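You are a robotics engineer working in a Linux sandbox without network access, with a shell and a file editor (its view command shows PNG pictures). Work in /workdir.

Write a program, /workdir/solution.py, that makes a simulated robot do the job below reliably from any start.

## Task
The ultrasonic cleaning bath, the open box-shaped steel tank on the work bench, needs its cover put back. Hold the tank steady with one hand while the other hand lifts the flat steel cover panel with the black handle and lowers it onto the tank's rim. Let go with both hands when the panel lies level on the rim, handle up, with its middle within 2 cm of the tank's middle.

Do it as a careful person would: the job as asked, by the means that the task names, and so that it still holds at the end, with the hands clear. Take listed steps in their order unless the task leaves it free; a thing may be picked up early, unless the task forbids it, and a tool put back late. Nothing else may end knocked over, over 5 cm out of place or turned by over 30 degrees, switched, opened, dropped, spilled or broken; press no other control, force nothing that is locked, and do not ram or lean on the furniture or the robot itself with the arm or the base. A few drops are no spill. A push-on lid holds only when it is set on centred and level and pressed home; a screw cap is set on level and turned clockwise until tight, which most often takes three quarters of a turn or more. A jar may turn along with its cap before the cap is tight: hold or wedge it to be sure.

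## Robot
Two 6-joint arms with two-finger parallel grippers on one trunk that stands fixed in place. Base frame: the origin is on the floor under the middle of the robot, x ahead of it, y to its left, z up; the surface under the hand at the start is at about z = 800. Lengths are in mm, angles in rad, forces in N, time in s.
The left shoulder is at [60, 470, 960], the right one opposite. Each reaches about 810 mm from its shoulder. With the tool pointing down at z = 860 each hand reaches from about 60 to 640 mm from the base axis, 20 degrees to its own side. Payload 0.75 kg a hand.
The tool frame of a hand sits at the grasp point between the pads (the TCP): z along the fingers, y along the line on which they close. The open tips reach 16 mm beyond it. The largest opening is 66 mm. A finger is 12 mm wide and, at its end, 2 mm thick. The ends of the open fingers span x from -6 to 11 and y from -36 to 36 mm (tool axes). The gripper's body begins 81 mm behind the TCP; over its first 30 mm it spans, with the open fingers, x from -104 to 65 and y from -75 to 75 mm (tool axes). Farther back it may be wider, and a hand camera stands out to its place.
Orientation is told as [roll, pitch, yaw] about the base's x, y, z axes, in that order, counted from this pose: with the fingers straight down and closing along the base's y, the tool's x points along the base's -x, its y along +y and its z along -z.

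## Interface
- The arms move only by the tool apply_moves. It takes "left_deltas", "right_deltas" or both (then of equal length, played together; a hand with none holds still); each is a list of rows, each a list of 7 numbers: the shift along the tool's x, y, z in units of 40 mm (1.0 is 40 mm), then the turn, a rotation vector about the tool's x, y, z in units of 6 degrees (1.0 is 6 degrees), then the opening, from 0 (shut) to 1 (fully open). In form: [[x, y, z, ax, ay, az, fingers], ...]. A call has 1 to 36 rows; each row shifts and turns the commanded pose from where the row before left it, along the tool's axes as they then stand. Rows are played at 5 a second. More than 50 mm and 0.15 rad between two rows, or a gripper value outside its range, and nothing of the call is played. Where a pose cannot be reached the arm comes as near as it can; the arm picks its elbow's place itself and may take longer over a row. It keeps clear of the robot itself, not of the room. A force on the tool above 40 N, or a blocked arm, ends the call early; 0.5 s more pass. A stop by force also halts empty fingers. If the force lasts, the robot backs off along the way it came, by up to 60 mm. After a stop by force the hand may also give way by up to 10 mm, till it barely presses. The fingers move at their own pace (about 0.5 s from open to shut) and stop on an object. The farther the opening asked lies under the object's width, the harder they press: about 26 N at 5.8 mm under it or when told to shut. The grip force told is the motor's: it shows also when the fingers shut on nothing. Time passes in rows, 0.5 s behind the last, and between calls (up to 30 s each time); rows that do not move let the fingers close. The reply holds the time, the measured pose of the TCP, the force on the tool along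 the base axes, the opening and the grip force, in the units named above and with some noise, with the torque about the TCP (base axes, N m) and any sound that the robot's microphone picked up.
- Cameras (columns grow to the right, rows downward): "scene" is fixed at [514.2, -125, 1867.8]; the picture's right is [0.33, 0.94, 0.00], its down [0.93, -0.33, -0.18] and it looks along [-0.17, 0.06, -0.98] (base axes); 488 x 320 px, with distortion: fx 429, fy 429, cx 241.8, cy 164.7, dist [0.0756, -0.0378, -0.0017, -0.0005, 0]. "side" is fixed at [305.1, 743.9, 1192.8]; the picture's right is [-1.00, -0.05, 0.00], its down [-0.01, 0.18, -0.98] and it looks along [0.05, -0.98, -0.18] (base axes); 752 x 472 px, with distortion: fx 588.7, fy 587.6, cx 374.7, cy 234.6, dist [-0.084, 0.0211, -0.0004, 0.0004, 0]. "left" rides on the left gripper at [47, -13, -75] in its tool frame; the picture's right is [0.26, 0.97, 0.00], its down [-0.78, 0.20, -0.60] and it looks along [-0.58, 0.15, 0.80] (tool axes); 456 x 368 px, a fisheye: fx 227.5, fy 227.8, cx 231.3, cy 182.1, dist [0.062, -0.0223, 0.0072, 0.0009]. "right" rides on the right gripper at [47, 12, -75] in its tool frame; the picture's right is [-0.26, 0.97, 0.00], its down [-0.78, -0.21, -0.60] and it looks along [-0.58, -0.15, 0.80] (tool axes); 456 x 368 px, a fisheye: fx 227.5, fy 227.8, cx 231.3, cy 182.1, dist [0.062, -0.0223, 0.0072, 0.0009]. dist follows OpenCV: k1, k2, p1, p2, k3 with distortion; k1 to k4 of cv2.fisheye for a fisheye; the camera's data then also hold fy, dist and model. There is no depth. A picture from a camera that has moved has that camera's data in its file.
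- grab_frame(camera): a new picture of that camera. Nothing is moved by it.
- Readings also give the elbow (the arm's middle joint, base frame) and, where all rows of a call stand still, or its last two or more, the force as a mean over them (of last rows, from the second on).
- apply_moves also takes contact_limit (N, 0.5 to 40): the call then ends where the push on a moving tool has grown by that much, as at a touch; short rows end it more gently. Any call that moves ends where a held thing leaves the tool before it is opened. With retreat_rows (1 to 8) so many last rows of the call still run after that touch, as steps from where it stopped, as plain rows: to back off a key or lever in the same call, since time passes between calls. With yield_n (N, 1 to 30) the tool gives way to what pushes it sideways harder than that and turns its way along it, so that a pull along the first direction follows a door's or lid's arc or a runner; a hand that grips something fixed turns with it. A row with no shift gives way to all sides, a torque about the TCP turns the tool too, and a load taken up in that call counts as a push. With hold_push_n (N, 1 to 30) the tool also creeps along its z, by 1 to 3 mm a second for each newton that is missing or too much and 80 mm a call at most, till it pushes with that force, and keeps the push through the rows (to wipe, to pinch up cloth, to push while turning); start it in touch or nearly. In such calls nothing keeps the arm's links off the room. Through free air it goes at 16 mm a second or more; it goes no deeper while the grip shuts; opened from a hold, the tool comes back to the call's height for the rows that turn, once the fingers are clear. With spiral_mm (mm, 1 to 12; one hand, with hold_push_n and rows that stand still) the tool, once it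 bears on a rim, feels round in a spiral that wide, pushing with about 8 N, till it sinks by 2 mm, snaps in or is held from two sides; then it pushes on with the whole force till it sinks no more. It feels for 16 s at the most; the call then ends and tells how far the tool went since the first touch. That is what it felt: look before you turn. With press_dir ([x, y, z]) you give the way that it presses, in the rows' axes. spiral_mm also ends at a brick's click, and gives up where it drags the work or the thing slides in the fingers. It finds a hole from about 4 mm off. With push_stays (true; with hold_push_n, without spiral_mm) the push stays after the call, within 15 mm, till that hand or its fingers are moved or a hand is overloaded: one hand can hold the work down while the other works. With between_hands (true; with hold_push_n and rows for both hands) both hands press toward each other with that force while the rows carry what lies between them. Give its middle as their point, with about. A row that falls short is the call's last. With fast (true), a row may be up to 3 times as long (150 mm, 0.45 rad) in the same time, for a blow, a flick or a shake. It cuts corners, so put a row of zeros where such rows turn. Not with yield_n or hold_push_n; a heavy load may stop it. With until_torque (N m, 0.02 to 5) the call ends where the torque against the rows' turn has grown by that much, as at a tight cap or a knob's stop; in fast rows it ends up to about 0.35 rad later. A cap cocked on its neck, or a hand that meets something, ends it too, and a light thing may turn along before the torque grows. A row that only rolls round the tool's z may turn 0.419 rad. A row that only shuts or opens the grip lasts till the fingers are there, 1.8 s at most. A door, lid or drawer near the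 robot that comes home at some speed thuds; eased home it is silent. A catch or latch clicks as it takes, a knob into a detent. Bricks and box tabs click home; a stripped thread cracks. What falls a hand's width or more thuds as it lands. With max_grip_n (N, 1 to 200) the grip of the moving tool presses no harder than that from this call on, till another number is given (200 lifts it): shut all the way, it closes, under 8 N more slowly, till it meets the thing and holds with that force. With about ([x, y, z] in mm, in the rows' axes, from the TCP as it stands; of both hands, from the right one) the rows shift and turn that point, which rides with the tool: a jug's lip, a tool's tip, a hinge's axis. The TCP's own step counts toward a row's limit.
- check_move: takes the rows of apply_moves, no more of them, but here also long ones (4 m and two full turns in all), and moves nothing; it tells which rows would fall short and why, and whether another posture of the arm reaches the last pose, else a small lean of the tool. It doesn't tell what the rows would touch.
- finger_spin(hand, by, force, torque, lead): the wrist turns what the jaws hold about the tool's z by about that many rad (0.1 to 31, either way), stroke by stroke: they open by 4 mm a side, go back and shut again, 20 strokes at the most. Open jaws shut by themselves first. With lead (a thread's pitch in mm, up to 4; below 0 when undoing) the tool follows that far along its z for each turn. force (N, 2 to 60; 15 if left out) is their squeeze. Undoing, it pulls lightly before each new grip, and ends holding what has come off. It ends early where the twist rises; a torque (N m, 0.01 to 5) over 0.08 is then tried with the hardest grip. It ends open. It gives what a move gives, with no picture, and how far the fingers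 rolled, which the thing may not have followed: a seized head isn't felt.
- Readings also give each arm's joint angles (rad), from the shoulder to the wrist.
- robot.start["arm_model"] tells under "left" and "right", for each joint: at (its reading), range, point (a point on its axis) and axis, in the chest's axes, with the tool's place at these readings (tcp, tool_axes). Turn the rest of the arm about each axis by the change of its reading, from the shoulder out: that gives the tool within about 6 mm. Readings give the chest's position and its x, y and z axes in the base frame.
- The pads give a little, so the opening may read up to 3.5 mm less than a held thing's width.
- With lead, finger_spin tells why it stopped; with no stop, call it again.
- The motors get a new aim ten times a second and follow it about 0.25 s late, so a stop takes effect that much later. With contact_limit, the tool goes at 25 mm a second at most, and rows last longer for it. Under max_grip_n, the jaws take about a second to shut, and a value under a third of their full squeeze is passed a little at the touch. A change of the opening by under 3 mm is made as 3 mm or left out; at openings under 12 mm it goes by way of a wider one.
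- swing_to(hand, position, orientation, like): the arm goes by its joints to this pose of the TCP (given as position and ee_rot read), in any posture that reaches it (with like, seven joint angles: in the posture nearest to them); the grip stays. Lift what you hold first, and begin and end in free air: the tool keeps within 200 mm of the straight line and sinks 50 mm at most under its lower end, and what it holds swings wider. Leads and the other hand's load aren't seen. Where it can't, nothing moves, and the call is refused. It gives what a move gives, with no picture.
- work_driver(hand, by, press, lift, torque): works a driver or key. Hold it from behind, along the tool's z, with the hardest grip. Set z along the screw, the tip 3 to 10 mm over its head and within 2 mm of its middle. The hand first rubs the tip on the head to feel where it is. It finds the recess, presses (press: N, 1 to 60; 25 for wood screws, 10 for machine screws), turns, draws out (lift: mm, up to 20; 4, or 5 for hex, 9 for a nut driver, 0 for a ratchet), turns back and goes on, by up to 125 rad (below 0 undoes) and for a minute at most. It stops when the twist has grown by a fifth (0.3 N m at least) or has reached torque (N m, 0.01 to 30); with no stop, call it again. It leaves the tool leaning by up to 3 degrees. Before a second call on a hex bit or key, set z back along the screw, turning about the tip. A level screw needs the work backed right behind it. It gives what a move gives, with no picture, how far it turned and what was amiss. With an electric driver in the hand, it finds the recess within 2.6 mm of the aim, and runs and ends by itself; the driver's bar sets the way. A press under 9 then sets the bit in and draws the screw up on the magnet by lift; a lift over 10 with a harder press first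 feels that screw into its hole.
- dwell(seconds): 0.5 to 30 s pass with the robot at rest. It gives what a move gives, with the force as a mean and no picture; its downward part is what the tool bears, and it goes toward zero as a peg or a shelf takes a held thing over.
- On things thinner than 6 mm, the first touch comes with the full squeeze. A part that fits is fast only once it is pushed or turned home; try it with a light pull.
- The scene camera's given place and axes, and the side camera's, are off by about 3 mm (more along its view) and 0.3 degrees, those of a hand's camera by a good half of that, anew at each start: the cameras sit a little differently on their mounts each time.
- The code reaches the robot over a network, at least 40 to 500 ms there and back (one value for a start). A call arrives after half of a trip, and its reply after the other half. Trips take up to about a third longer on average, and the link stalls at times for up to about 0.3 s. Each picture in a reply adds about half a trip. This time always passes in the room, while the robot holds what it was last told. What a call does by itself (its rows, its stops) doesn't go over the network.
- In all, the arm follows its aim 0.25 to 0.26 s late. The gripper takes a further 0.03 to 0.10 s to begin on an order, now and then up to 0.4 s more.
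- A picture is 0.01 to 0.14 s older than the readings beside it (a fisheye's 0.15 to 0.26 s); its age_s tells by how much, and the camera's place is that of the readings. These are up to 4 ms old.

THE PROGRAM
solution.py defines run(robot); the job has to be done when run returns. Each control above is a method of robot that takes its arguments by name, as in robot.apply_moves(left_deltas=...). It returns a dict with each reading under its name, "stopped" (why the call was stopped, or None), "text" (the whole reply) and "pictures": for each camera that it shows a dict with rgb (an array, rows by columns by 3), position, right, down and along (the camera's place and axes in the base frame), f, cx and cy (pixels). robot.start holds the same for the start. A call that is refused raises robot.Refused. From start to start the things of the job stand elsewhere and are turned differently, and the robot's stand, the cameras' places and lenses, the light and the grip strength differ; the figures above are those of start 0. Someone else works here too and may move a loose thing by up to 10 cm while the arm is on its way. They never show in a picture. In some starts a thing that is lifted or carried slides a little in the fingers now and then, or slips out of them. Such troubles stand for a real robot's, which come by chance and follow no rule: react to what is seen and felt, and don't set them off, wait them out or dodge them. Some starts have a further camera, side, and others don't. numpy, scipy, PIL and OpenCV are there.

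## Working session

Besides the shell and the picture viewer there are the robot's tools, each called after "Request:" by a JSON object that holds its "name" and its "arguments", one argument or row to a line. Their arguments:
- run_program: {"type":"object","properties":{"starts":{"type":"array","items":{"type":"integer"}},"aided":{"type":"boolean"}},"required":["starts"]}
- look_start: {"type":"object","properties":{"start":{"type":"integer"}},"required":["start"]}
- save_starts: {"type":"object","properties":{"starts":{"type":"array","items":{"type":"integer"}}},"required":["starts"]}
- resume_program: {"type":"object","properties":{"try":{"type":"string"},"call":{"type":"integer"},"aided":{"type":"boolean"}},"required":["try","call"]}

Start 0 reads:
time: 0.0
left_position: [277.2, 85.4, 1101.3]
left_ee_rot: [0.01, 0.007, -0.002]
left_wrist_force: [0.7, -1.5, -0.3]
left_wrist_torque: [-0.05, -0.03, -0.01]
left_finger_gap: 66.0
left_grasp_force: 0.0
left_joint angles: [1.056, 0.333, 0.0, 0.977, 0.002, 1.845, 1.054]
left_elbow: [136.0, 335.9, 1223.9]
right_position: [315.6, -161.6, 1101.9]
right_ee_rot: [-0.009, 0.007, 0.003]
right_wrist_force: [0.8, 0.8, 0.1]
right_wrist_torque: [0.03, -0.02, -0.01]
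right_finger_gap: 66.0
right_grasp_force: 0.1
right_joint angles: [0.878, 0.164, 0.0, 1.22, 0.0, 1.768, 0.874]
right_elbow: [128.9, -386.9, 1245.9]
chest position: [0.1, -0.1, 960.0]
chest axes: [[1.0, 0.0, 0.0], [0.0, 1.0, 0.0], [0.0, 0.0, 1.0]]
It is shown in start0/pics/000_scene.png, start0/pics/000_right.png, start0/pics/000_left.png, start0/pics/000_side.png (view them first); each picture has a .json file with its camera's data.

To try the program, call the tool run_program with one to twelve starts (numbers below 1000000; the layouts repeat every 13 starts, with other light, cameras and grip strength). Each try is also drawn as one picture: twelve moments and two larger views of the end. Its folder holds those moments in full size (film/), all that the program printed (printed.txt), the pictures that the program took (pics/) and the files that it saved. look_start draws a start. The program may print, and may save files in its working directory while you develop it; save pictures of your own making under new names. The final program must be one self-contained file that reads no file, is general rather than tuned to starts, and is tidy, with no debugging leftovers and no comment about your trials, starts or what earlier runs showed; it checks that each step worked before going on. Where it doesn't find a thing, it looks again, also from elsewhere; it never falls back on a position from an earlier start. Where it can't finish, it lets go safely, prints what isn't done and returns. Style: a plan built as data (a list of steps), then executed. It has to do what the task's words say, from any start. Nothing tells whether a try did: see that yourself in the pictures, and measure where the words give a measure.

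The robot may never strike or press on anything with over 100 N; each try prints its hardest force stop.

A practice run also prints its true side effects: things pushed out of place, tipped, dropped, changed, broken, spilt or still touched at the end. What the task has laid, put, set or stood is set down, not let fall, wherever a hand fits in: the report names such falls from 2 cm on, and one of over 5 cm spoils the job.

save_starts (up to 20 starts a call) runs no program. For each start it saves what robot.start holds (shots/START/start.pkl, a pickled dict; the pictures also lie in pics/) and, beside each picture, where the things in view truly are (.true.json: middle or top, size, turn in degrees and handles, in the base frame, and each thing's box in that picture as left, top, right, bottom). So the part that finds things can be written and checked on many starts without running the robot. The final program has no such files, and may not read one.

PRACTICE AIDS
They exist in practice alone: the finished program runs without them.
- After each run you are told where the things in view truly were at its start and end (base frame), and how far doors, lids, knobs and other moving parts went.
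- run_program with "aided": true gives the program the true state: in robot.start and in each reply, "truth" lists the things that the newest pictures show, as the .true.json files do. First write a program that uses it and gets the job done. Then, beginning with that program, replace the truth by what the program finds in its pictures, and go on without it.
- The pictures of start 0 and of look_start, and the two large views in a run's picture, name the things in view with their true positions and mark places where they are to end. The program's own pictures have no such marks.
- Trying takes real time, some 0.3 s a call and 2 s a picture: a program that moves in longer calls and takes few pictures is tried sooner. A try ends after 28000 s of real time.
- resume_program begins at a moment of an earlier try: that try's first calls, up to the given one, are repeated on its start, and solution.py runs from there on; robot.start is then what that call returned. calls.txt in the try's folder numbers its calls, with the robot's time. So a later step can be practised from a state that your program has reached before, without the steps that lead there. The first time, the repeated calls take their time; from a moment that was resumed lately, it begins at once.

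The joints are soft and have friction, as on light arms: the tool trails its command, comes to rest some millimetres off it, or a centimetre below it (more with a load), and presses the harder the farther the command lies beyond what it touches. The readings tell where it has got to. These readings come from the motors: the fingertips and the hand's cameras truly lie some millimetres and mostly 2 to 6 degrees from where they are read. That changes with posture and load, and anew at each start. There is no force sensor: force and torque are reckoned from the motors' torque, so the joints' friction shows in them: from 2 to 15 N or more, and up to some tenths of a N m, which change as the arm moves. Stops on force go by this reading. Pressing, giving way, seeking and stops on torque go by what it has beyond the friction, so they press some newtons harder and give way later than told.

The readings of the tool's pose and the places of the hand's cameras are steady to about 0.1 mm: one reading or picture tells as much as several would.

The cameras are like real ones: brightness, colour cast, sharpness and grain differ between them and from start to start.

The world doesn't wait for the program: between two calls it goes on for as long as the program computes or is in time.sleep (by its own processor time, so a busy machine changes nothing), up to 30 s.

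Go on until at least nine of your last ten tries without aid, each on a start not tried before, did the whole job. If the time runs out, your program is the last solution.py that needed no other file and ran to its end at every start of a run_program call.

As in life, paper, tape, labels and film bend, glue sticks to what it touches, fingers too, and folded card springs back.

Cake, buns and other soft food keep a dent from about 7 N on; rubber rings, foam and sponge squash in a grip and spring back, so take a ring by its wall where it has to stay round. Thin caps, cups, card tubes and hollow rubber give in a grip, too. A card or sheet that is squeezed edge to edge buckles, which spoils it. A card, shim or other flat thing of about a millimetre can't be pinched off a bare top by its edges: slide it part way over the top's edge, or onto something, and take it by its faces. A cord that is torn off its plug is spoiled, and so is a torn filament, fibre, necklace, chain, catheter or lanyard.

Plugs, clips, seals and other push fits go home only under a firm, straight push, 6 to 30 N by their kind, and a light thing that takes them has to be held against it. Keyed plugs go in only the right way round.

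```bash
cd /workdir; ls -laR . | head -60; for f in start0/pics/*.json; do echo $f; cat $f; echo; done; nproc; free -g; python3 -c "import numpy, scipy, cv2, PIL; print(numpy.__version__, scipy.__version__, cv2.__version__, PIL.__version__)"; python3 --version
```

```text
.:
total 16
drwxr-xr-x  4 agent agent 4096 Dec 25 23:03 .
drwxr-xr-x 22 root  root  4096 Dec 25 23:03 ..
drwxr-xr-x  2 agent agent 4096 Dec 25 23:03 pics
drwxr-xr-x  3 agent agent 4096 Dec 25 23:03 start0

./pics:
total 8
drwxr-xr-x 2 agent agent 4096 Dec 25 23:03 .
drwxr-xr-x 4 agent agent 4096 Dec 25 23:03 ..

./start0:
total 12
drwxr-xr-x 3 agent agent 4096 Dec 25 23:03 .
drwxr-xr-x 4 agent agent 4096 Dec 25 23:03 ..
drwxr-xr-x 2 agent agent 4096 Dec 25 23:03 pics

./start0/pics:
total 1156
drwxr-xr-x 2 agent agent   4096 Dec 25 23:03 .
drwxr-xr-x 3 agent agent   4096 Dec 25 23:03 ..
-rw-r--r-- 1 agent agent    270 Jan  1  1970 000_left.json
-rw-r--r-- 1 agent agent 228085 Jan  1  1970 000_left.png
-rw-r--r-- 1 agent agent    274 Jan  1  1970 000_right.json
-rw-r--r-- 1 agent agent 216474 Jan  1  1970 000_right.png
-rw-r--r-- 1 agent agent    275 Jan  1  1970 000_scene.json
-rw-r--r-- 1 agent agent 251764 Jan  1  1970 000_scene.png
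-rw-r--r-- 1 agent agent    273 Jan  1  1970 000_side.json
-rw-r--r-- 1 agent agent 456593 Jan  1  1970 000_side.png
start0/pics/000_left.json
{"position": [230.2, 72.4, 1177.8], "right": [-0.2519, 0.9677, 0.0102], "down": [0.7805, 0.1969, 0.5934], "along": [0.5722, 0.1575, -0.8048], "f": 227.5, "cx": 231.3, "cy": 182.1, "fy": 227.8, "dist": [0.062, -0.0223, 0.0072, 0.0009], "model": "fisheye", "age_s": 0.231}
start0/pics/000_right.json
{"position": [269.3, -149.5, 1177.1], "right": [0.2547, 0.9669, -0.0116], "down": [0.7801, -0.1984, 0.5935], "along": [0.5716, -0.1602, -0.8047], "f": 227.5, "cx": 231.3, "cy": 182.1, "fy": 227.8, "dist": [0.062, -0.0223, 0.0072, 0.0009], "model": "fisheye", "age_s": 0.219}
start0/pics/000_scene.json
{"position": [514.2, -125.0, 1867.8], "right": [0.3348, 0.9423, 0.0], "down": [0.9262, -0.3291, -0.184], "along": [-0.1734, 0.0616, -0.9829], "f": 429.0, "cx": 241.8, "cy": 164.7, "fy": 429.0, "dist": [0.0756, -0.0378, -0.0017, -0.0005, 0], "model": "radial", "age_s": 0.027}
start0/pics/000_side.json
{"position": [305.1, 743.9, 1192.8], "right": [-0.9989, -0.046, 0.0], "down": [-0.0084, 0.1818, -0.9833], "along": [0.0452, -0.9823, -0.182], "f": 588.7, "cx": 374.7, "cy": 234.6, "fy": 587.6, "dist": [-0.084, 0.0211, -0.0004, 0.0004, 0], "model": "radial", "age_s": 0.039}
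2
               total        used        free      shared  buff/cache   available
Mem:               3           0           3           0           0           3
Swap:              0           0           0
2.3.5 1.16.1 4.12.0 12.3.0
Python 3.13.15
```

View /workdir/start0/pics/000_scene.png

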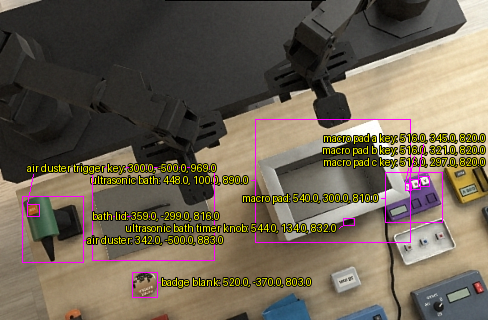

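View /workdir/start0/pics/000_right.png

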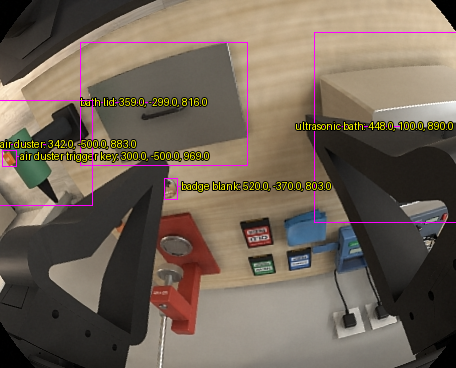

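View /workdir/start0/pics/000_left.png

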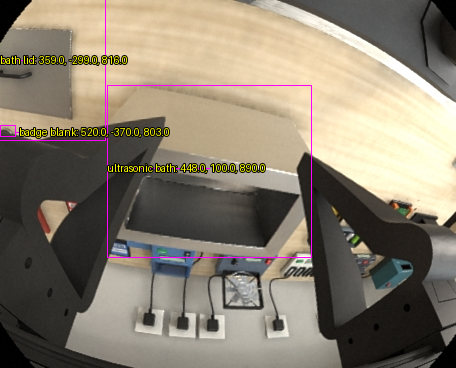

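View /workdir/start0/pics/000_side.png

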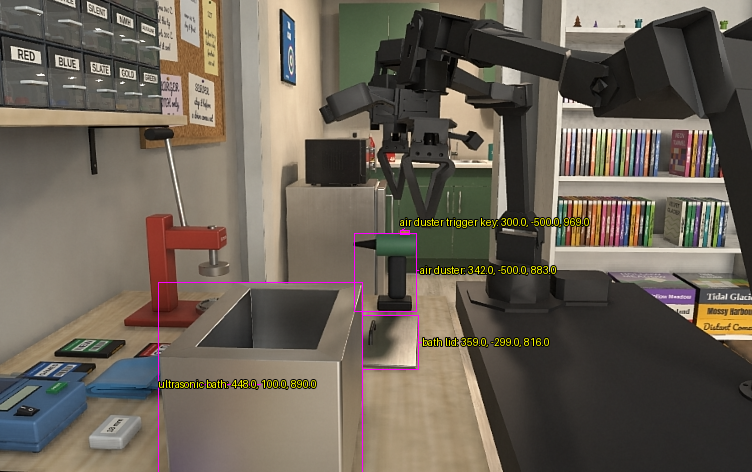

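Request:
{"name": "save_starts", "arguments": {
  "starts": [0,1,2,3,4,5,6,7,8,9,10,11,12,13,14,15,16,17,18,19]
}}

```text
shots/0: start.pkl, pics/000_scene.true.json, pics/000_right.true.json, pics/000_left.true.json, pics/000_side.true.json
shots/1: start.pkl, pics/000_scene.true.json, pics/000_right.true.json, pics/000_left.true.json, pics/000_side.true.json
shots/2: start.pkl, pics/000_scene.true.json, pics/000_right.true.json, pics/000_left.true.json, pics/000_side.true.json
shots/3: start.pkl, pics/000_scene.true.json, pics/000_right.true.json, pics/000_left.true.json, pics/000_side.true.json
shots/4: start.pkl, pics/000_scene.true.json, pics/000_right.true.json, pics/000_left.true.json, pics/000_side.true.json
shots/5: start.pkl, pics/000_scene.true.json, pics/000_right.true.json, pics/000_left.true.json, pics/000_side.true.json
shots/6: start.pkl, pics/000_scene.true.json, pics/000_right.true.json, pics/000_left.true.json, pics/000_side.true.json
shots/7: start.pkl, pics/000_scene.true.json, pics/000_right.true.json, pics/000_left.true.json, pics/000_side.true.json
shots/8: start.pkl, pics/000_scene.true.json, pics/000_right.true.json, pics/000_left.true.json, pics/000_side.true.json
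shots/9: start.pkl, pics/000_scene.true.json, pics/000_right.true.json, pics/000_left.true.json, pics/000_side.true.json
shots/10: start.pkl, pics/000_scene.true.json, pics/000_right.true.json, pics/000_left.true.json, pics/000_side.true.json
shots/11: start.pkl, pics/000_scene.true.json, pics/000_right.true.json, pics/000_left.true.json, pics/000_side.true.json
shots/12: start.pkl, pics/000_scene.true.json, pics/000_right.true.json, pics/000_left.true.json, pics/000_side.true.json
shots/13: start.pkl, pics/000_scene.true.json, pics/000_right.true.json, pics/000_left.true.json, pics/000_side.true.json
shots/14: start.pkl, pics/000_scene.true.json, pics/000_right.true.json, pics/000_left.true.json, pics/000_side.true.json
shots/15: start.pkl, pics/000_scene.true.json, pics/000_right.true.json, pics/000_left.true.json, pics/000_side.true.json
shots/16: start.pkl, pics/000_scene.true.json, pics/000_right.true.json, pics/000_left.true.json, pics/000_side.true.json
shots/17: start.pkl, pics/000_scene.true.json, pics/000_right.true.json, pics/000_left.true.json, pics/000_side.true.json
shots/18: start.pkl, pics/000_scene.true.json, pics/000_right.true.json, pics/000_left.true.json, pics/000_side.true.json
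shots/19: start.pkl, pics/000_scene.true.json, pics/000_right.true.json, pics/000_left.true.json, pics/000_side.true.json
```

```bash
cd /workdir; ls shots/0 shots/0/pics; cat shots/0/pics/000_scene.true.json; echo; python3 -c "
import pickle, numpy as np
d=pickle.load(open('shots/0/start.pkl','rb'))
for k,v in d.items():
    if k=='pictures':
        for c,p in v.items():
            print(c,{a:(b.shape if hasattr(b,'shape') and a=='rgb' else b) for a,b in p.items()})
    else: print(k,repr(v))
"
```

```text
shots/0:
pics
start.pkl

shots/0/pics:
000_left.json
000_left.png
000_left.true.json
000_right.json
000_right.png
000_right.true.json
000_scene.json
000_scene.png
000_scene.true.json
000_side.json
000_side.png
000_side.true.json
{"time_s": 0.0, "things": [{"name": "ultrasonic bath", "centre": [448.0, 100.0, 890.0], "size": [270.0, 176.0, 180.0], "yaw": 90.0, "tilt": 0, "foot_top_z": [800.0, 980.0], "box": [255, 119, 410, 242]}, {"name": "bath lid", "centre": [359.0, -299.0, 816.0], "size": [262.0, 168.0, 31.0], "yaw": 88.0, "tilt": 0, "foot_top_z": [800.0, 831.0], "handles": [[359.0, -299.0, 826.0]], "box": [92, 167, 214, 260]}, {"name": "air duster trigger key", "centre": [300.0, -500.0, 969.0], "moves": "slides", "axis": [0.0, 0.0, -1.0], "now": -0.0, "shut_open": [0.0, 2.0], "box": [27, 204, 39, 216]}, {"name": "ultrasonic bath timer knob", "centre": [544.0, 134.0, 832.0], "handles": [[546.0, 134.0, 832.0]], "moves": "turns", "axis": [-1.0, 0.0, 0.0], "pivot": [536.0, 134.0, 832.0], "now": 0.0, "shut_open": [0.0, 270.0], "box": [343, 218, 354, 225]}, {"name": "air duster", "centre": [342.0, -500.0, 883.0], "size": [55.0, 135.0, 167.0], "yaw": 90.0, "tilt": 0, "foot_top_z": [800.0, 967.0], "box": [22, 196, 83, 262]}, {"name": "badge blank", "centre": [520.0, -370.0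, 803.0], "size": [58.0, 58.0, 6.0], "yaw": -90.0, "tilt": 0, "foot_top_z": [800.0, 806.0], "box": [132, 272, 157, 297]}, {"name": "macro pad c key", "centre": [516.0, 297.0, 820.0], "moves": "slides", "axis": [0.0, 0.0, -1.0], "now": -0.0, "shut_open": [0.0, 4.0], "box": [405, 183, 411, 190]}, {"name": "macro pad b key", "centre": [516.0, 321.0, 820.0], "moves": "slides", "axis": [0.0, 0.0, -1.0], "now": -0.0, "shut_open": [0.0, 4.0], "box": [409, 179, 420, 189]}, {"name": "macro pad", "centre": [540.0, 300.0, 810.0], "size": [130.0, 85.0, 21.0], "yaw": -90.0, "tilt": 0, "foot_top_z": [800.0, 821.0], "box": [385, 172, 442, 222]}, {"name": "macro pad a key", "centre": [516.0, 345.0, 820.0], "moves": "slides", "axis": [0.0, 0.0, -1.0], "now": -0.0, "shut_open": [0.0, 4.0], "box": [418, 176, 429, 186]}]}
stopped None
text 'time: 0.0\nleft_position: [277.2, 85.4, 1101.3]\nleft_ee_rot: [0.01, 0.007, -0.002]\nleft_wrist_force: [0.7, -1.5, -0.3]\nleft_wrist_torque: [-0.05, -0.03, -0.01]\nleft_finger_gap: 66.0\nleft_grasp_force: 0.0\nleft_joint angles: [1.056, 0.333, 0.0, 0.977, 0.002, 1.845, 1.054]\nleft_elbow: [136.0, 335.9, 1223.9]\nright_position: [315.6, -161.6, 1101.9]\nright_ee_rot: [-0.009, 0.007, 0.003]\nright_wrist_force: [0.8, 0.8, 0.1]\nright_wrist_torque: [0.03, -0.02, -0.01]\nright_finger_gap: 66.0\nright_grasp_force: 0.1\nright_joint angles: [0.878, 0.164, 0.0, 1.22, 0.0, 1.768, 0.874]\nright_elbow: [128.9, -386.9, 1245.9]\nchest position: [0.1, -0.1, 960.0]\nchest axes: [[1.0, 0.0, 0.0], [0.0, 1.0, 0.0], [0.0, 0.0, 1.0]]'
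time 0.0
left_position [277.2, 85.4, 1101.3]
left_ee_rot [0.01, 0.007, -0.002]
left_wrist_force [0.7, -1.5, -0.3]
left_wrist_torque [-0.05, -0.03, -0.01]
left_finger_gap 66.0
left_grasp_force 0.0
left_joint angles [1.056, 0.333, 0.0, 0.977, 0.002, 1.845, 1.054]
left_elbow [136.0, 335.9, 1223.9]
right_position [315.6, -161.6, 1101.9]
right_ee_rot [-0.009, 0.007, 0.003]
right_wrist_force [0.8, 0.8, 0.1]
right_wrist_torque [0.03, -0.02, -0.01]
right_finger_gap 66.0
right_grasp_force 0.1
right_joint angles [0.878, 0.164, 0.0, 1.22, 0.0, 1.768, 0.874]
right_elbow [128.9, -386.9, 1245.9]
chest position [0.1, -0.1, 960.0]
chest axes [[1.0, 0.0, 0.0], [0.0, 1.0, 0.0], [0.0, 0.0, 1.0]]
scene {'position': array([ 514.2, -125. , 1867.8]), 'right': array([0.3348, 0.9423, 0.    ]), 'down': array([ 0.9262, -0.3291, -0.184 ]), 'along': array([-0.1734,  0.0616, -0.9829]), 'f': 429.0, 'cx': 241.8, 'cy': 164.7, 'fy': 429.0, 'dist': array([ 0.0756, -0.0378, -0.0017, -0.0005,  0.    ]), 'model': 'radial', 'age_s': 0.027, 'rgb': (320, 488, 3)}
right {'position': array([ 269.3, -149.5, 1177.1]), 'right': array([ 0.2547,  0.9669, -0.0116]), 'down': array([ 0.7801, -0.1984,  0.5935]), 'along': array([ 0.5716, -0.1602, -0.8047]), 'f': 227.5, 'cx': 231.3, 'cy': 182.1, 'fy': 227.8, 'dist': array([ 0.062 , -0.0223,  0.0072,  0.0009]), 'model': 'fisheye', 'age_s': 0.219, 'rgb': (368, 456, 3)}
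left {'position': array([ 230.2,   72.4, 1177.8]), 'right': array([-0.2519,  0.9677,  0.0102]), 'down': array([0.7805, 0.1969, 0.5934]), 'along': array([ 0.5722,  0.1575, -0.8048]), 'f': 227.5, 'cx': 231.3, 'cy': 182.1, 'fy': 227.8, 'dist': array([ 0.062 , -0.0223,  0.0072,  0.0009]), 'model': 'fisheye', 'age_s': 0.231, 'rgb': (368, 456, 3)}
side {'position': array([ 305.1,  743.9, 1192.8]), 'right': array([-0.9989, -0.046 ,  0.    ]), 'down': array([-0.0084,  0.1818, -0.9833]), 'along': array([ 0.0452, -0.9823, -0.182 ]), 'f': 588.7, 'cx': 374.7, 'cy': 234.6, 'fy': 587.6, 'dist': array([-0.084 ,  0.0211, -0.0004,  0.0004,  0.    ]), 'model': 'radial', 'age_s': 0.039, 'rgb': (472, 752, 3)}
arm_model {'left': {'at': [1.05627, 0.33318, 0.0, 0.97738, 0.00105, 1.84429, 1.05366], 'range': [[-3.05433, 3.05433], [-1.81514, 1.22173], [0.0, 0.0], [0.03491, 3.10669], [-3.05433, 3.05433], [-1.8326, 2.19911], [-3.05433, 3.05433]], 'point': [[60.0, 470.0, -48.0], [60.0, 470.0, 0.0], [60.0, 470.0, 0.0], [136.0, 335.6, 264.0], [231.1, 167.4, 315.5], [278.6, 83.3, 341.2], [277.9, 84.4, 236.5]], 'axis': [[0.0, 0.0, -1.0], [0.8705, 0.4921, 0.0], [0.0, 0.0, 0.0], [0.8705, 0.4921, 0.0], [-0.4756, 0.8412, -0.2574], [0.8706, 0.4919, -0.001], [0.0074, -0.011, 0.9999]], 'slides': [False, False, False, False, False, False, False], 'tcp': [277.2, 85.5, 141.5], 'tool_axes': [[-1.0, 0.0021, 0.0066], [0.0021, 0.9999, 0.011], [-0.0066, 0.011, -0.9999]]}, 'right': {'at': [0.87842, 0.16476, 0.0, 1.22016, 0.00087, 1.76819, 0.87458], 'range': [[-3.05433, 3.05433], [-1.81514, 1.22173], [0.0, 0.0], [0.03491, 3.10669], [-3.05433, 3.05433], [-1.8326, 2.19911], [-3.05433, 3.05433]], 'point': [[60.0, -470.0, -48.1], [60.0, -470.0, 0.0], [60.0, -470.0, 0.0], [128.9, -386.9, 286.2], [254.4, -235.6, 323.1], [317.1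, -160.0, 341.6], [316.3, -160.9, 236.9]], 'axis': [[0.0, 0.0, 1.0], [-0.7697, 0.6384, 0.0], [0.0, 0.0, 0.0], [-0.7697, 0.6384, 0.0], [0.6274, 0.7565, 0.1848], [-0.7698, 0.6383, 0.0009], [-0.008, -0.0083, -0.9999]], 'slides': [False, False, False, False, False, False, False], 'tcp': [315.6, -161.6, 141.9], 'tool_axes': [[-1.0, -0.0031, 0.0072], [-0.0032, 1.0, -0.0083], [-0.0072, -0.0083, -0.9999]]}}
```

```bash
cd /workdir; cat > summ.py <<'E'
import pickle, json, glob, sys, numpy as np
for s in map(int,sys.argv[1:]):
    d=pickle.load(open(f'shots/{s}/start.pkl','rb'))
    th={}
    for f in glob.glob(f'shots/{s}/pics/*.true.json'):
        for t in json.load(open(f))['things']: th[t['name']]=t
    print('==',s,list(d['pictures']),'L',d['left_position'],'R',d['right_position'],'scene',d['pictures']['scene']['position'],d['pictures']['scene']['f'],d['pictures']['scene']['rgb'].shape, d['arm_model']['left']['point'][1], d['chest position'])
    for n,t in th.items():
        if 'size' in t: print('   ',n,t['centre'],t['size'],t['yaw'],t['tilt'],t['foot_top_z'],t.get('handles',''))
E
python3 summ.py $(seq 0 19)
python3 -c "
from PIL import Image
import numpy as np
for nm,rng in (('a',range(0,9)),('b',range(9,18))):
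    W=Image.new('RGB',(3*640,3*420))
    for i,s in enumerate(rng):
        im=Image.open(f'shots/{s}/pics/000_scene.png'); im=im.resize((640,420),Image.LANCZOS)
        W.paste(im,((i%3)*640,(i//3)*420))
    W.save(f'pics/scenes_{nm}.png')
"
```

```text
== 0 ['scene', 'right', 'left', 'side'] L [277.2, 85.4, 1101.3] R [315.6, -161.6, 1101.9] scene [ 514.2 -125.  1867.8] 429.0 (320, 488, 3) [60.0, 470.0, 0.0] [0.1, -0.1, 960.0]
    ultrasonic bath [448.0, 100.0, 890.0] [270.0, 176.0, 180.0] 90.0 0 [800.0, 980.0] 
    bath lid [359.0, -299.0, 816.0] [262.0, 168.0, 31.0] 88.0 0 [800.0, 831.0] [[359.0, -299.0, 826.0]]
    air duster [342.0, -500.0, 883.0] [55.0, 135.0, 167.0] 90.0 0 [800.0, 967.0] 
    badge blank [520.0, -370.0, 803.0] [58.0, 58.0, 6.0] -90.0 0 [800.0, 806.0] 
    macro pad [540.0, 300.0, 810.0] [130.0, 85.0, 21.0] -90.0 0 [800.0, 821.0] 
== 1 ['scene', 'right', 'left', 'side'] L [313.8, 165.3, 1101.7] R [267.5, -112.3, 1101.8] scene [ 635.3   61.5 1833.1] 429.0 (320, 488, 3) [60.0, 470.0, 0.0] [0.1, -0.1, 959.8]
    ultrasonic bath [448.0, 100.0, 890.0] [270.0, 176.0, 180.0] 90.0 0 [800.0, 980.0] 
    bath lid [495.0, -156.0, 816.0] [262.0, 168.0, 31.0] -173.0 0 [800.0, 831.0] [[495.0, -156.0, 826.0]]
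    macro pad [540.0, 300.0, 810.0] [130.0, 85.0, 21.0] -90.0 0 [800.0, 821.0] 
    air duster [342.0, -500.0, 883.0] [55.0, 135.0, 167.0] 90.0 0 [800.0, 967.0] 
== 2 ['scene', 'right', 'left', 'side'] L [272.4, 100.2, 1124.0] R [311.0, -169.8, 1126.0] scene [ 386.7 -262.1 1857.9] 414.2 (320, 488, 3) [60.0, 470.0, 0.0] [-0.2, 0.1, 960.1]
    ultrasonic bath [448.0, 50.0, 890.0] [270.0, 176.0, 180.0] 90.0 0 [800.0, 980.0] 
    bath lid [477.0, -253.0, 816.0] [262.0, 168.0, 31.0] -8.0 0 [800.0, 831.0] [[477.0, -253.0, 826.0]]
    macro pad [540.0, 250.0, 810.0] [130.0, 85.0, 21.0] -90.0 0 [800.0, 821.0] 
    air duster [342.0, -550.0, 883.0] [55.0, 135.0, 167.0] 90.0 0 [800.0, 967.0] 
== 3 ['scene', 'right', 'left', 'side'] L [307.3, 176.3, 1101.7] R [279.3, -78.6, 1100.8] scene [ 399.9   70.8 1840.6] 427.5 (320, 488, 3) [60.0, 470.0, 0.0] [0.1, -0.1, 960.0]
    ultrasonic bath [448.0, 150.0, 890.0] [270.0, 176.0, 180.0] 90.0 0 [800.0, 980.0] 
    bath lid [397.0, -91.0, 816.0] [262.0, 168.0, 31.0] -3.0 0 [800.0, 831.0] [[397.0, -91.0, 826.0]]
    macro pad [540.0, 350.0, 810.0] [130.0, 85.0, 21.0] -90.0 0 [800.0, 821.0] 
    air duster [342.0, -450.0, 883.0] [55.0, 135.0, 167.0] 90.0 0 [800.0, 967.0] 
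== 4 ['scene', 'right', 'left', 'side'] L [261.5, 126.8, 1102.1] R [272.5, -98.5, 1101.9] scene [ 274.1 -328.5 1815.3] 412.1 (320, 488, 3) [60.0, 470.0, 0.0] [-0.0, -0.0, 960.0]
    ultrasonic bath [448.0, 100.0, 890.0] [270.0, 176.0, 180.0] 90.0 0 [800.0, 980.0] 
    bath lid [394.0, -206.0, 816.0] [262.0, 168.0, 31.0] -8.0 0 [800.0, 831.0] [[394.0, -206.0, 826.0]]
    macro pad [540.0, 300.0, 810.0] [130.0, 85.0, 21.0] -90.0 0 [800.0, 821.0] 
== 5 ['scene', 'right', 'left', 'side'] L [274.5, 94.1, 1101.9] R [309.9, -172.2, 1102.2] scene [ -35.8 -139.8 2134.2] 429.0 (320, 488, 3) [60.0, 470.0, 0.0] [-0.0, 0.0, 959.9]
    ultrasonic bath [448.0, 50.0, 890.0] [270.0, 176.0, 180.0] 90.0 0 [800.0, 980.0] 
    bath lid [332.0, -221.0, 816.0] [262.0, 168.0, 31.0] -5.0 0 [800.0, 831.0] [[332.0, -221.0, 826.0]]
    macro pad [540.0, 250.0, 810.0] [130.0, 85.0, 21.0] -90.0 0 [800.0, 821.0] 
    air duster [342.0, -550.0, 883.0] [55.0, 135.0, 167.0] 90.0 0 [800.0, 967.0] 
    badge blank [520.0, -420.0, 803.0] [58.0, 58.0, 6.0] -90.0 0 [800.0, 806.0] 
== 6 ['scene', 'right', 'left', 'side'] L [272.4, 101.2, 1127.0] R [263.4, -121.6, 1102.2] scene [ 321.  -224.  2214.4] 429.0 (320, 488, 3) [60.0, 470.0, 0.0] [0.1, -0.1, 960.0]
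    ultrasonic bath [448.0, 100.0, 890.0] [270.0, 176.0, 180.0] 90.0 0 [800.0, 980.0] 
    bath lid [356.0, -264.0, 816.0] [262.0, 168.0, 31.0] -89.0 0 [800.0, 831.0] [[356.0, -264.0, 826.0]]
    air duster [342.0, -500.0, 883.0] [55.0, 135.0, 167.0] 90.0 0 [800.0, 967.0] 
== 7 ['scene', 'right', 'left', 'side'] L [316.1, 161.1, 1101.6] R [267.4, -113.0, 1101.5] scene [ 749.  -277.9 2118.4] 429.0 (320, 488, 3) [60.0, 470.0, 0.0] [-0.0, -0.0, 960.0]
    ultrasonic bath [498.0, 100.0, 890.0] [270.0, 176.0, 180.0] 90.0 0 [800.0, 980.0] 
    bath lid [428.0, -167.0, 816.0] [262.0, 168.0, 31.0] -11.0 0 [800.0, 831.0] [[428.0, -167.0, 826.0]]
    macro pad [590.0, 300.0, 810.0] [130.0, 85.0, 21.0] -90.0 0 [800.0, 821.0] 
== 8 ['scene', 'right', 'left', 'side'] L [278.2, 82.8, 1101.5] R [310.8, -170.0, 1101.9] scene [ 314.1   11.5 1847.1] 429.0 (320, 488, 3) [60.0, 470.0, 0.0] [-0.1, -0.0, 960.0]
    ultrasonic bath [448.0, 50.0, 890.0] [270.0, 176.0, 180.0] 90.0 0 [800.0, 980.0] 
    bath lid [389.0, -202.0, 816.0] [262.0, 168.0, 31.0] -172.0 0 [800.0, 831.0] [[389.0, -202.0, 826.0]]
    macro pad [540.0, 250.0, 810.0] [130.0, 85.0, 21.0] -90.0 0 [800.0, 821.0] 
    air duster [342.0, -550.0, 883.0] [55.0, 135.0, 167.0] 90.0 0 [800.0, 967.0] 
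    badge blank [520.0, -420.0, 803.0] [58.0, 58.0, 6.0] -90.0 0 [800.0, 806.0] 
== 9 ['scene', 'right', 'left', 'side'] L [284.7, 211.6, 1156.7] R [272.4, -99.1, 1130.2] scene [ 514.6 -203.5 1808.7] 354.3 (320, 488, 3) [60.0, 470.0, 0.0] [0.1, 0.0, 960.0]
    ultrasonic bath [448.0, 150.0, 890.0] [270.0, 176.0, 180.0] 90.0 0 [800.0, 980.0] 
    bath lid [473.0, -96.0, 816.0] [262.0, 168.0, 31.0] 6.0 0 [800.0, 831.0] [[473.0, -96.0, 826.0]]
    air duster [343.0, -450.0, 883.0] [55.0, 135.0, 167.0] 90.0 0 [800.0, 967.0] 
== 10 ['scene', 'right', 'left', 'side'] L [309.4, 174.2, 1130.0] R [268.5, -110.4, 1101.8] scene [ 337.2  145.5 1836.9] 429.0 (320, 488, 3) [60.0, 470.0, 0.0] [-0.0, 0.2, 959.9]
    ultrasonic bath [498.0, 100.0, 890.0] [270.0, 176.0, 180.0] 90.0 0 [800.0, 980.0] 
    bath lid [408.0, -172.0, 816.0] [262.0, 168.0, 31.0] -167.0 0 [800.0, 831.0] [[408.0, -172.0, 826.0]]
    macro pad [590.0, 300.0, 810.0] [130.0, 85.0, 21.0] -90.0 0 [800.0, 821.0] 
== 11 ['scene', 'right', 'left', 'side'] L [314.4, 162.8, 1101.8] R [283.2, -62.6, 1101.5] scene [ 438.8 -190.  2207.7] 429.0 (320, 488, 3) [60.0, 470.0, 0.0] [-0.1, 0.1, 960.1]
    ultrasonic bath [448.0, 150.0, 890.0] [270.0, 176.0, 180.0] 90.0 0 [800.0, 980.0] 
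    bath lid [493.0, -123.0, 816.0] [262.0, 168.0, 31.0] -165.0 0 [800.0, 831.0] [[493.0, -123.0, 826.0]]
    macro pad [540.0, 350.0, 810.0] [130.0, 85.0, 21.0] -90.0 0 [800.0, 821.0] 
    air duster [343.0, -450.0, 883.0] [55.0, 135.0, 167.0] 90.0 0 [800.0, 967.0] 
== 12 ['scene', 'right', 'left', 'side'] L [281.0, 71.8, 1101.1] R [267.9, -112.4, 1102.5] scene [ 572.    57.6 1857. ] 429.0 (320, 488, 3) [60.0, 470.0, 0.0] [0.1, 0.0, 959.9]
    ultrasonic bath [448.0, 100.0, 890.0] [270.0, 176.0, 180.0] 90.0 0 [800.0, 980.0] 
    bath lid [360.0, -302.0, 816.0] [262.0, 168.0, 31.0] -71.0 0 [800.0, 831.0] [[360.0, -302.0, 826.0]]
    air duster [343.0, -500.0, 883.0] [55.0, 135.0, 167.0] 90.0 0 [800.0, 967.0] 
== 13 ['scene', 'right', 'left', 'side'] L [283.0, 65.2, 1101.1] R [302.6, -184.9, 1102.1] scene [ 297.2 -266.3 2227.7] 429.0 (320, 488, 3) [60.0, 470.0, 0.0] [0.0, -0.0, 959.9]
    ultrasonic bath [448.0, 100.0, 890.0] [270.0, 176.0, 180.0] 90.0 0 [800.0, 980.0] 
    bath lid [359.0, -299.0, 816.0] [262.0, 168.0, 31.0] 88.0 0 [800.0, 831.0] [[359.0, -299.0, 826.0]]
    air duster [342.0, -500.0, 883.0] [55.0, 135.0, 167.0] 90.0 0 [800.0, 967.0] 
    badge blank [520.0, -370.0, 803.0] [58.0, 58.0, 6.0] -90.0 0 [800.0, 806.0] 
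== 14 ['scene', 'right', 'left', 'side'] L [309.5, 173.1, 1101.7] R [259.9, -129.3, 1102.2] scene [ 670.2   61.6 1822.7] 429.0 (320, 488, 3) [60.0, 470.0, 0.0] [0.2, 0.1, 960.1]
    ultrasonic bath [448.0, 100.0, 890.0] [270.0, 176.0, 180.0] 90.0 0 [800.0, 980.0] 
    bath lid [495.0, -156.0, 816.0] [262.0, 168.0, 31.0] -173.0 0 [800.0, 831.0] [[495.0, -156.0, 826.0]]
    macro pad [540.0, 300.0, 810.0] [130.0, 85.0, 21.0] -90.0 0 [800.0, 821.0] 
    air duster [343.0, -500.0, 883.0] [55.0, 135.0, 167.0] 90.0 0 [800.0, 967.0] 
== 15 ['scene', 'right', 'left', 'side'] L [284.5, 58.3, 1101.1] R [297.9, -191.1, 1102.4] scene [ 382.7  147.  1844. ] 429.0 (320, 488, 3) [60.0, 470.0, 0.0] [0.1, 0.1, 960.0]
    ultrasonic bath [448.0, 50.0, 890.0] [270.0, 176.0, 180.0] 90.0 0 [800.0, 980.0] 
    bath lid [477.0, -253.0, 816.0] [262.0, 168.0, 31.0] -8.0 0 [800.0, 831.0] [[477.0, -253.0, 826.0]]
    air duster [342.0, -550.0, 883.0] [55.0, 135.0, 167.0] 90.0 0 [800.0, 967.0] 
    badge blank [520.0, -420.0, 803.0] [58.0, 58.0, 6.0] -90.0 0 [800.0, 806.0] 
    macro pad [540.0, 250.0, 810.0] [130.0, 85.0, 21.0] -90.0 0 [800.0, 821.0] 
== 16 ['scene', 'right', 'left', 'side'] L [292.1, 201.1, 1124.1] R [279.6, -78.7, 1125.0] scene [ 511.    44.7 2180.5] 429.0 (320, 488, 3) [60.0, 470.0, 0.0] [-0.0, -0.0, 960.0]
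    ultrasonic bath [448.0, 150.0, 890.0] [270.0, 176.0, 180.0] 90.0 0 [800.0, 980.0] 
    bath lid [397.0, -91.0, 816.0] [262.0, 168.0, 31.0] -3.0 0 [800.0, 831.0] [[397.0, -91.0, 826.0]]
    macro pad [540.0, 350.0, 810.0] [130.0, 85.0, 21.0] -90.0 0 [800.0, 821.0] 
    air duster [342.0, -450.0, 883.0] [55.0, 135.0, 167.0] 90.0 0 [800.0, 967.0] 
== 17 ['scene', 'right', 'left', 'side'] L [266.9, 114.2, 1101.8] R [276.4, -87.4, 1101.8] scene [ 628.3 -172.8 1807.7] 363.1 (320, 488, 3) [60.0, 470.0, 0.0] [0.1, 0.1, 960.1]
    ultrasonic bath [448.0, 100.0, 890.0] [270.0, 176.0, 180.0] 90.0 0 [800.0, 980.0] 
    bath lid [394.0, -206.0, 816.0] [262.0, 168.0, 31.0] -8.0 0 [800.0, 831.0] [[394.0, -206.0, 826.0]]
    macro pad [540.0, 300.0, 810.0] [130.0, 85.0, 21.0] -90.0 0 [800.0, 821.0] 
== 18 ['scene', 'right', 'left', 'side'] L [282.4, 66.6, 1101.5] R [297.2, -194.1, 1140.0] scene [ 342.8 -377.3 1776.7] 369.4 (320, 488, 3) [60.0, 470.0, 0.0] [0.1, -0.0, 959.9]
    ultrasonic bath [448.0, 50.0, 890.0] [270.0, 176.0, 180.0] 90.0 0 [800.0, 980.0] 
    bath lid [332.0, -221.0, 816.0] [262.0, 168.0, 31.0] -5.0 0 [800.0, 831.0] [[332.0, -221.0, 826.0]]
    macro pad [540.0, 250.0, 810.0] [130.0, 85.0, 21.0] -90.0 0 [800.0, 821.0] 
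    air duster [342.0, -550.0, 883.0] [55.0, 135.0, 167.0] 90.0 0 [800.0, 967.0] 
== 19 ['scene', 'right', 'left', 'side'] L [271.0, 104.6, 1133.9] R [264.7, -118.8, 1102.0] scene [ 452.7 -258.8 1843.5] 326.5 (320, 488, 3) [60.0, 470.0, 0.0] [0.0, 0.1, 960.0]
    ultrasonic bath [448.0, 100.0, 890.0] [270.0, 176.0, 180.0] 90.0 0 [800.0, 980.0] 
    bath lid [356.0, -264.0, 816.0] [262.0, 168.0, 31.0] -89.0 0 [800.0, 831.0] [[356.0, -264.0, 826.0]]
    air duster [342.0, -500.0, 883.0] [55.0, 135.0, 167.0] 90.0 0 [800.0, 967.0] 
```

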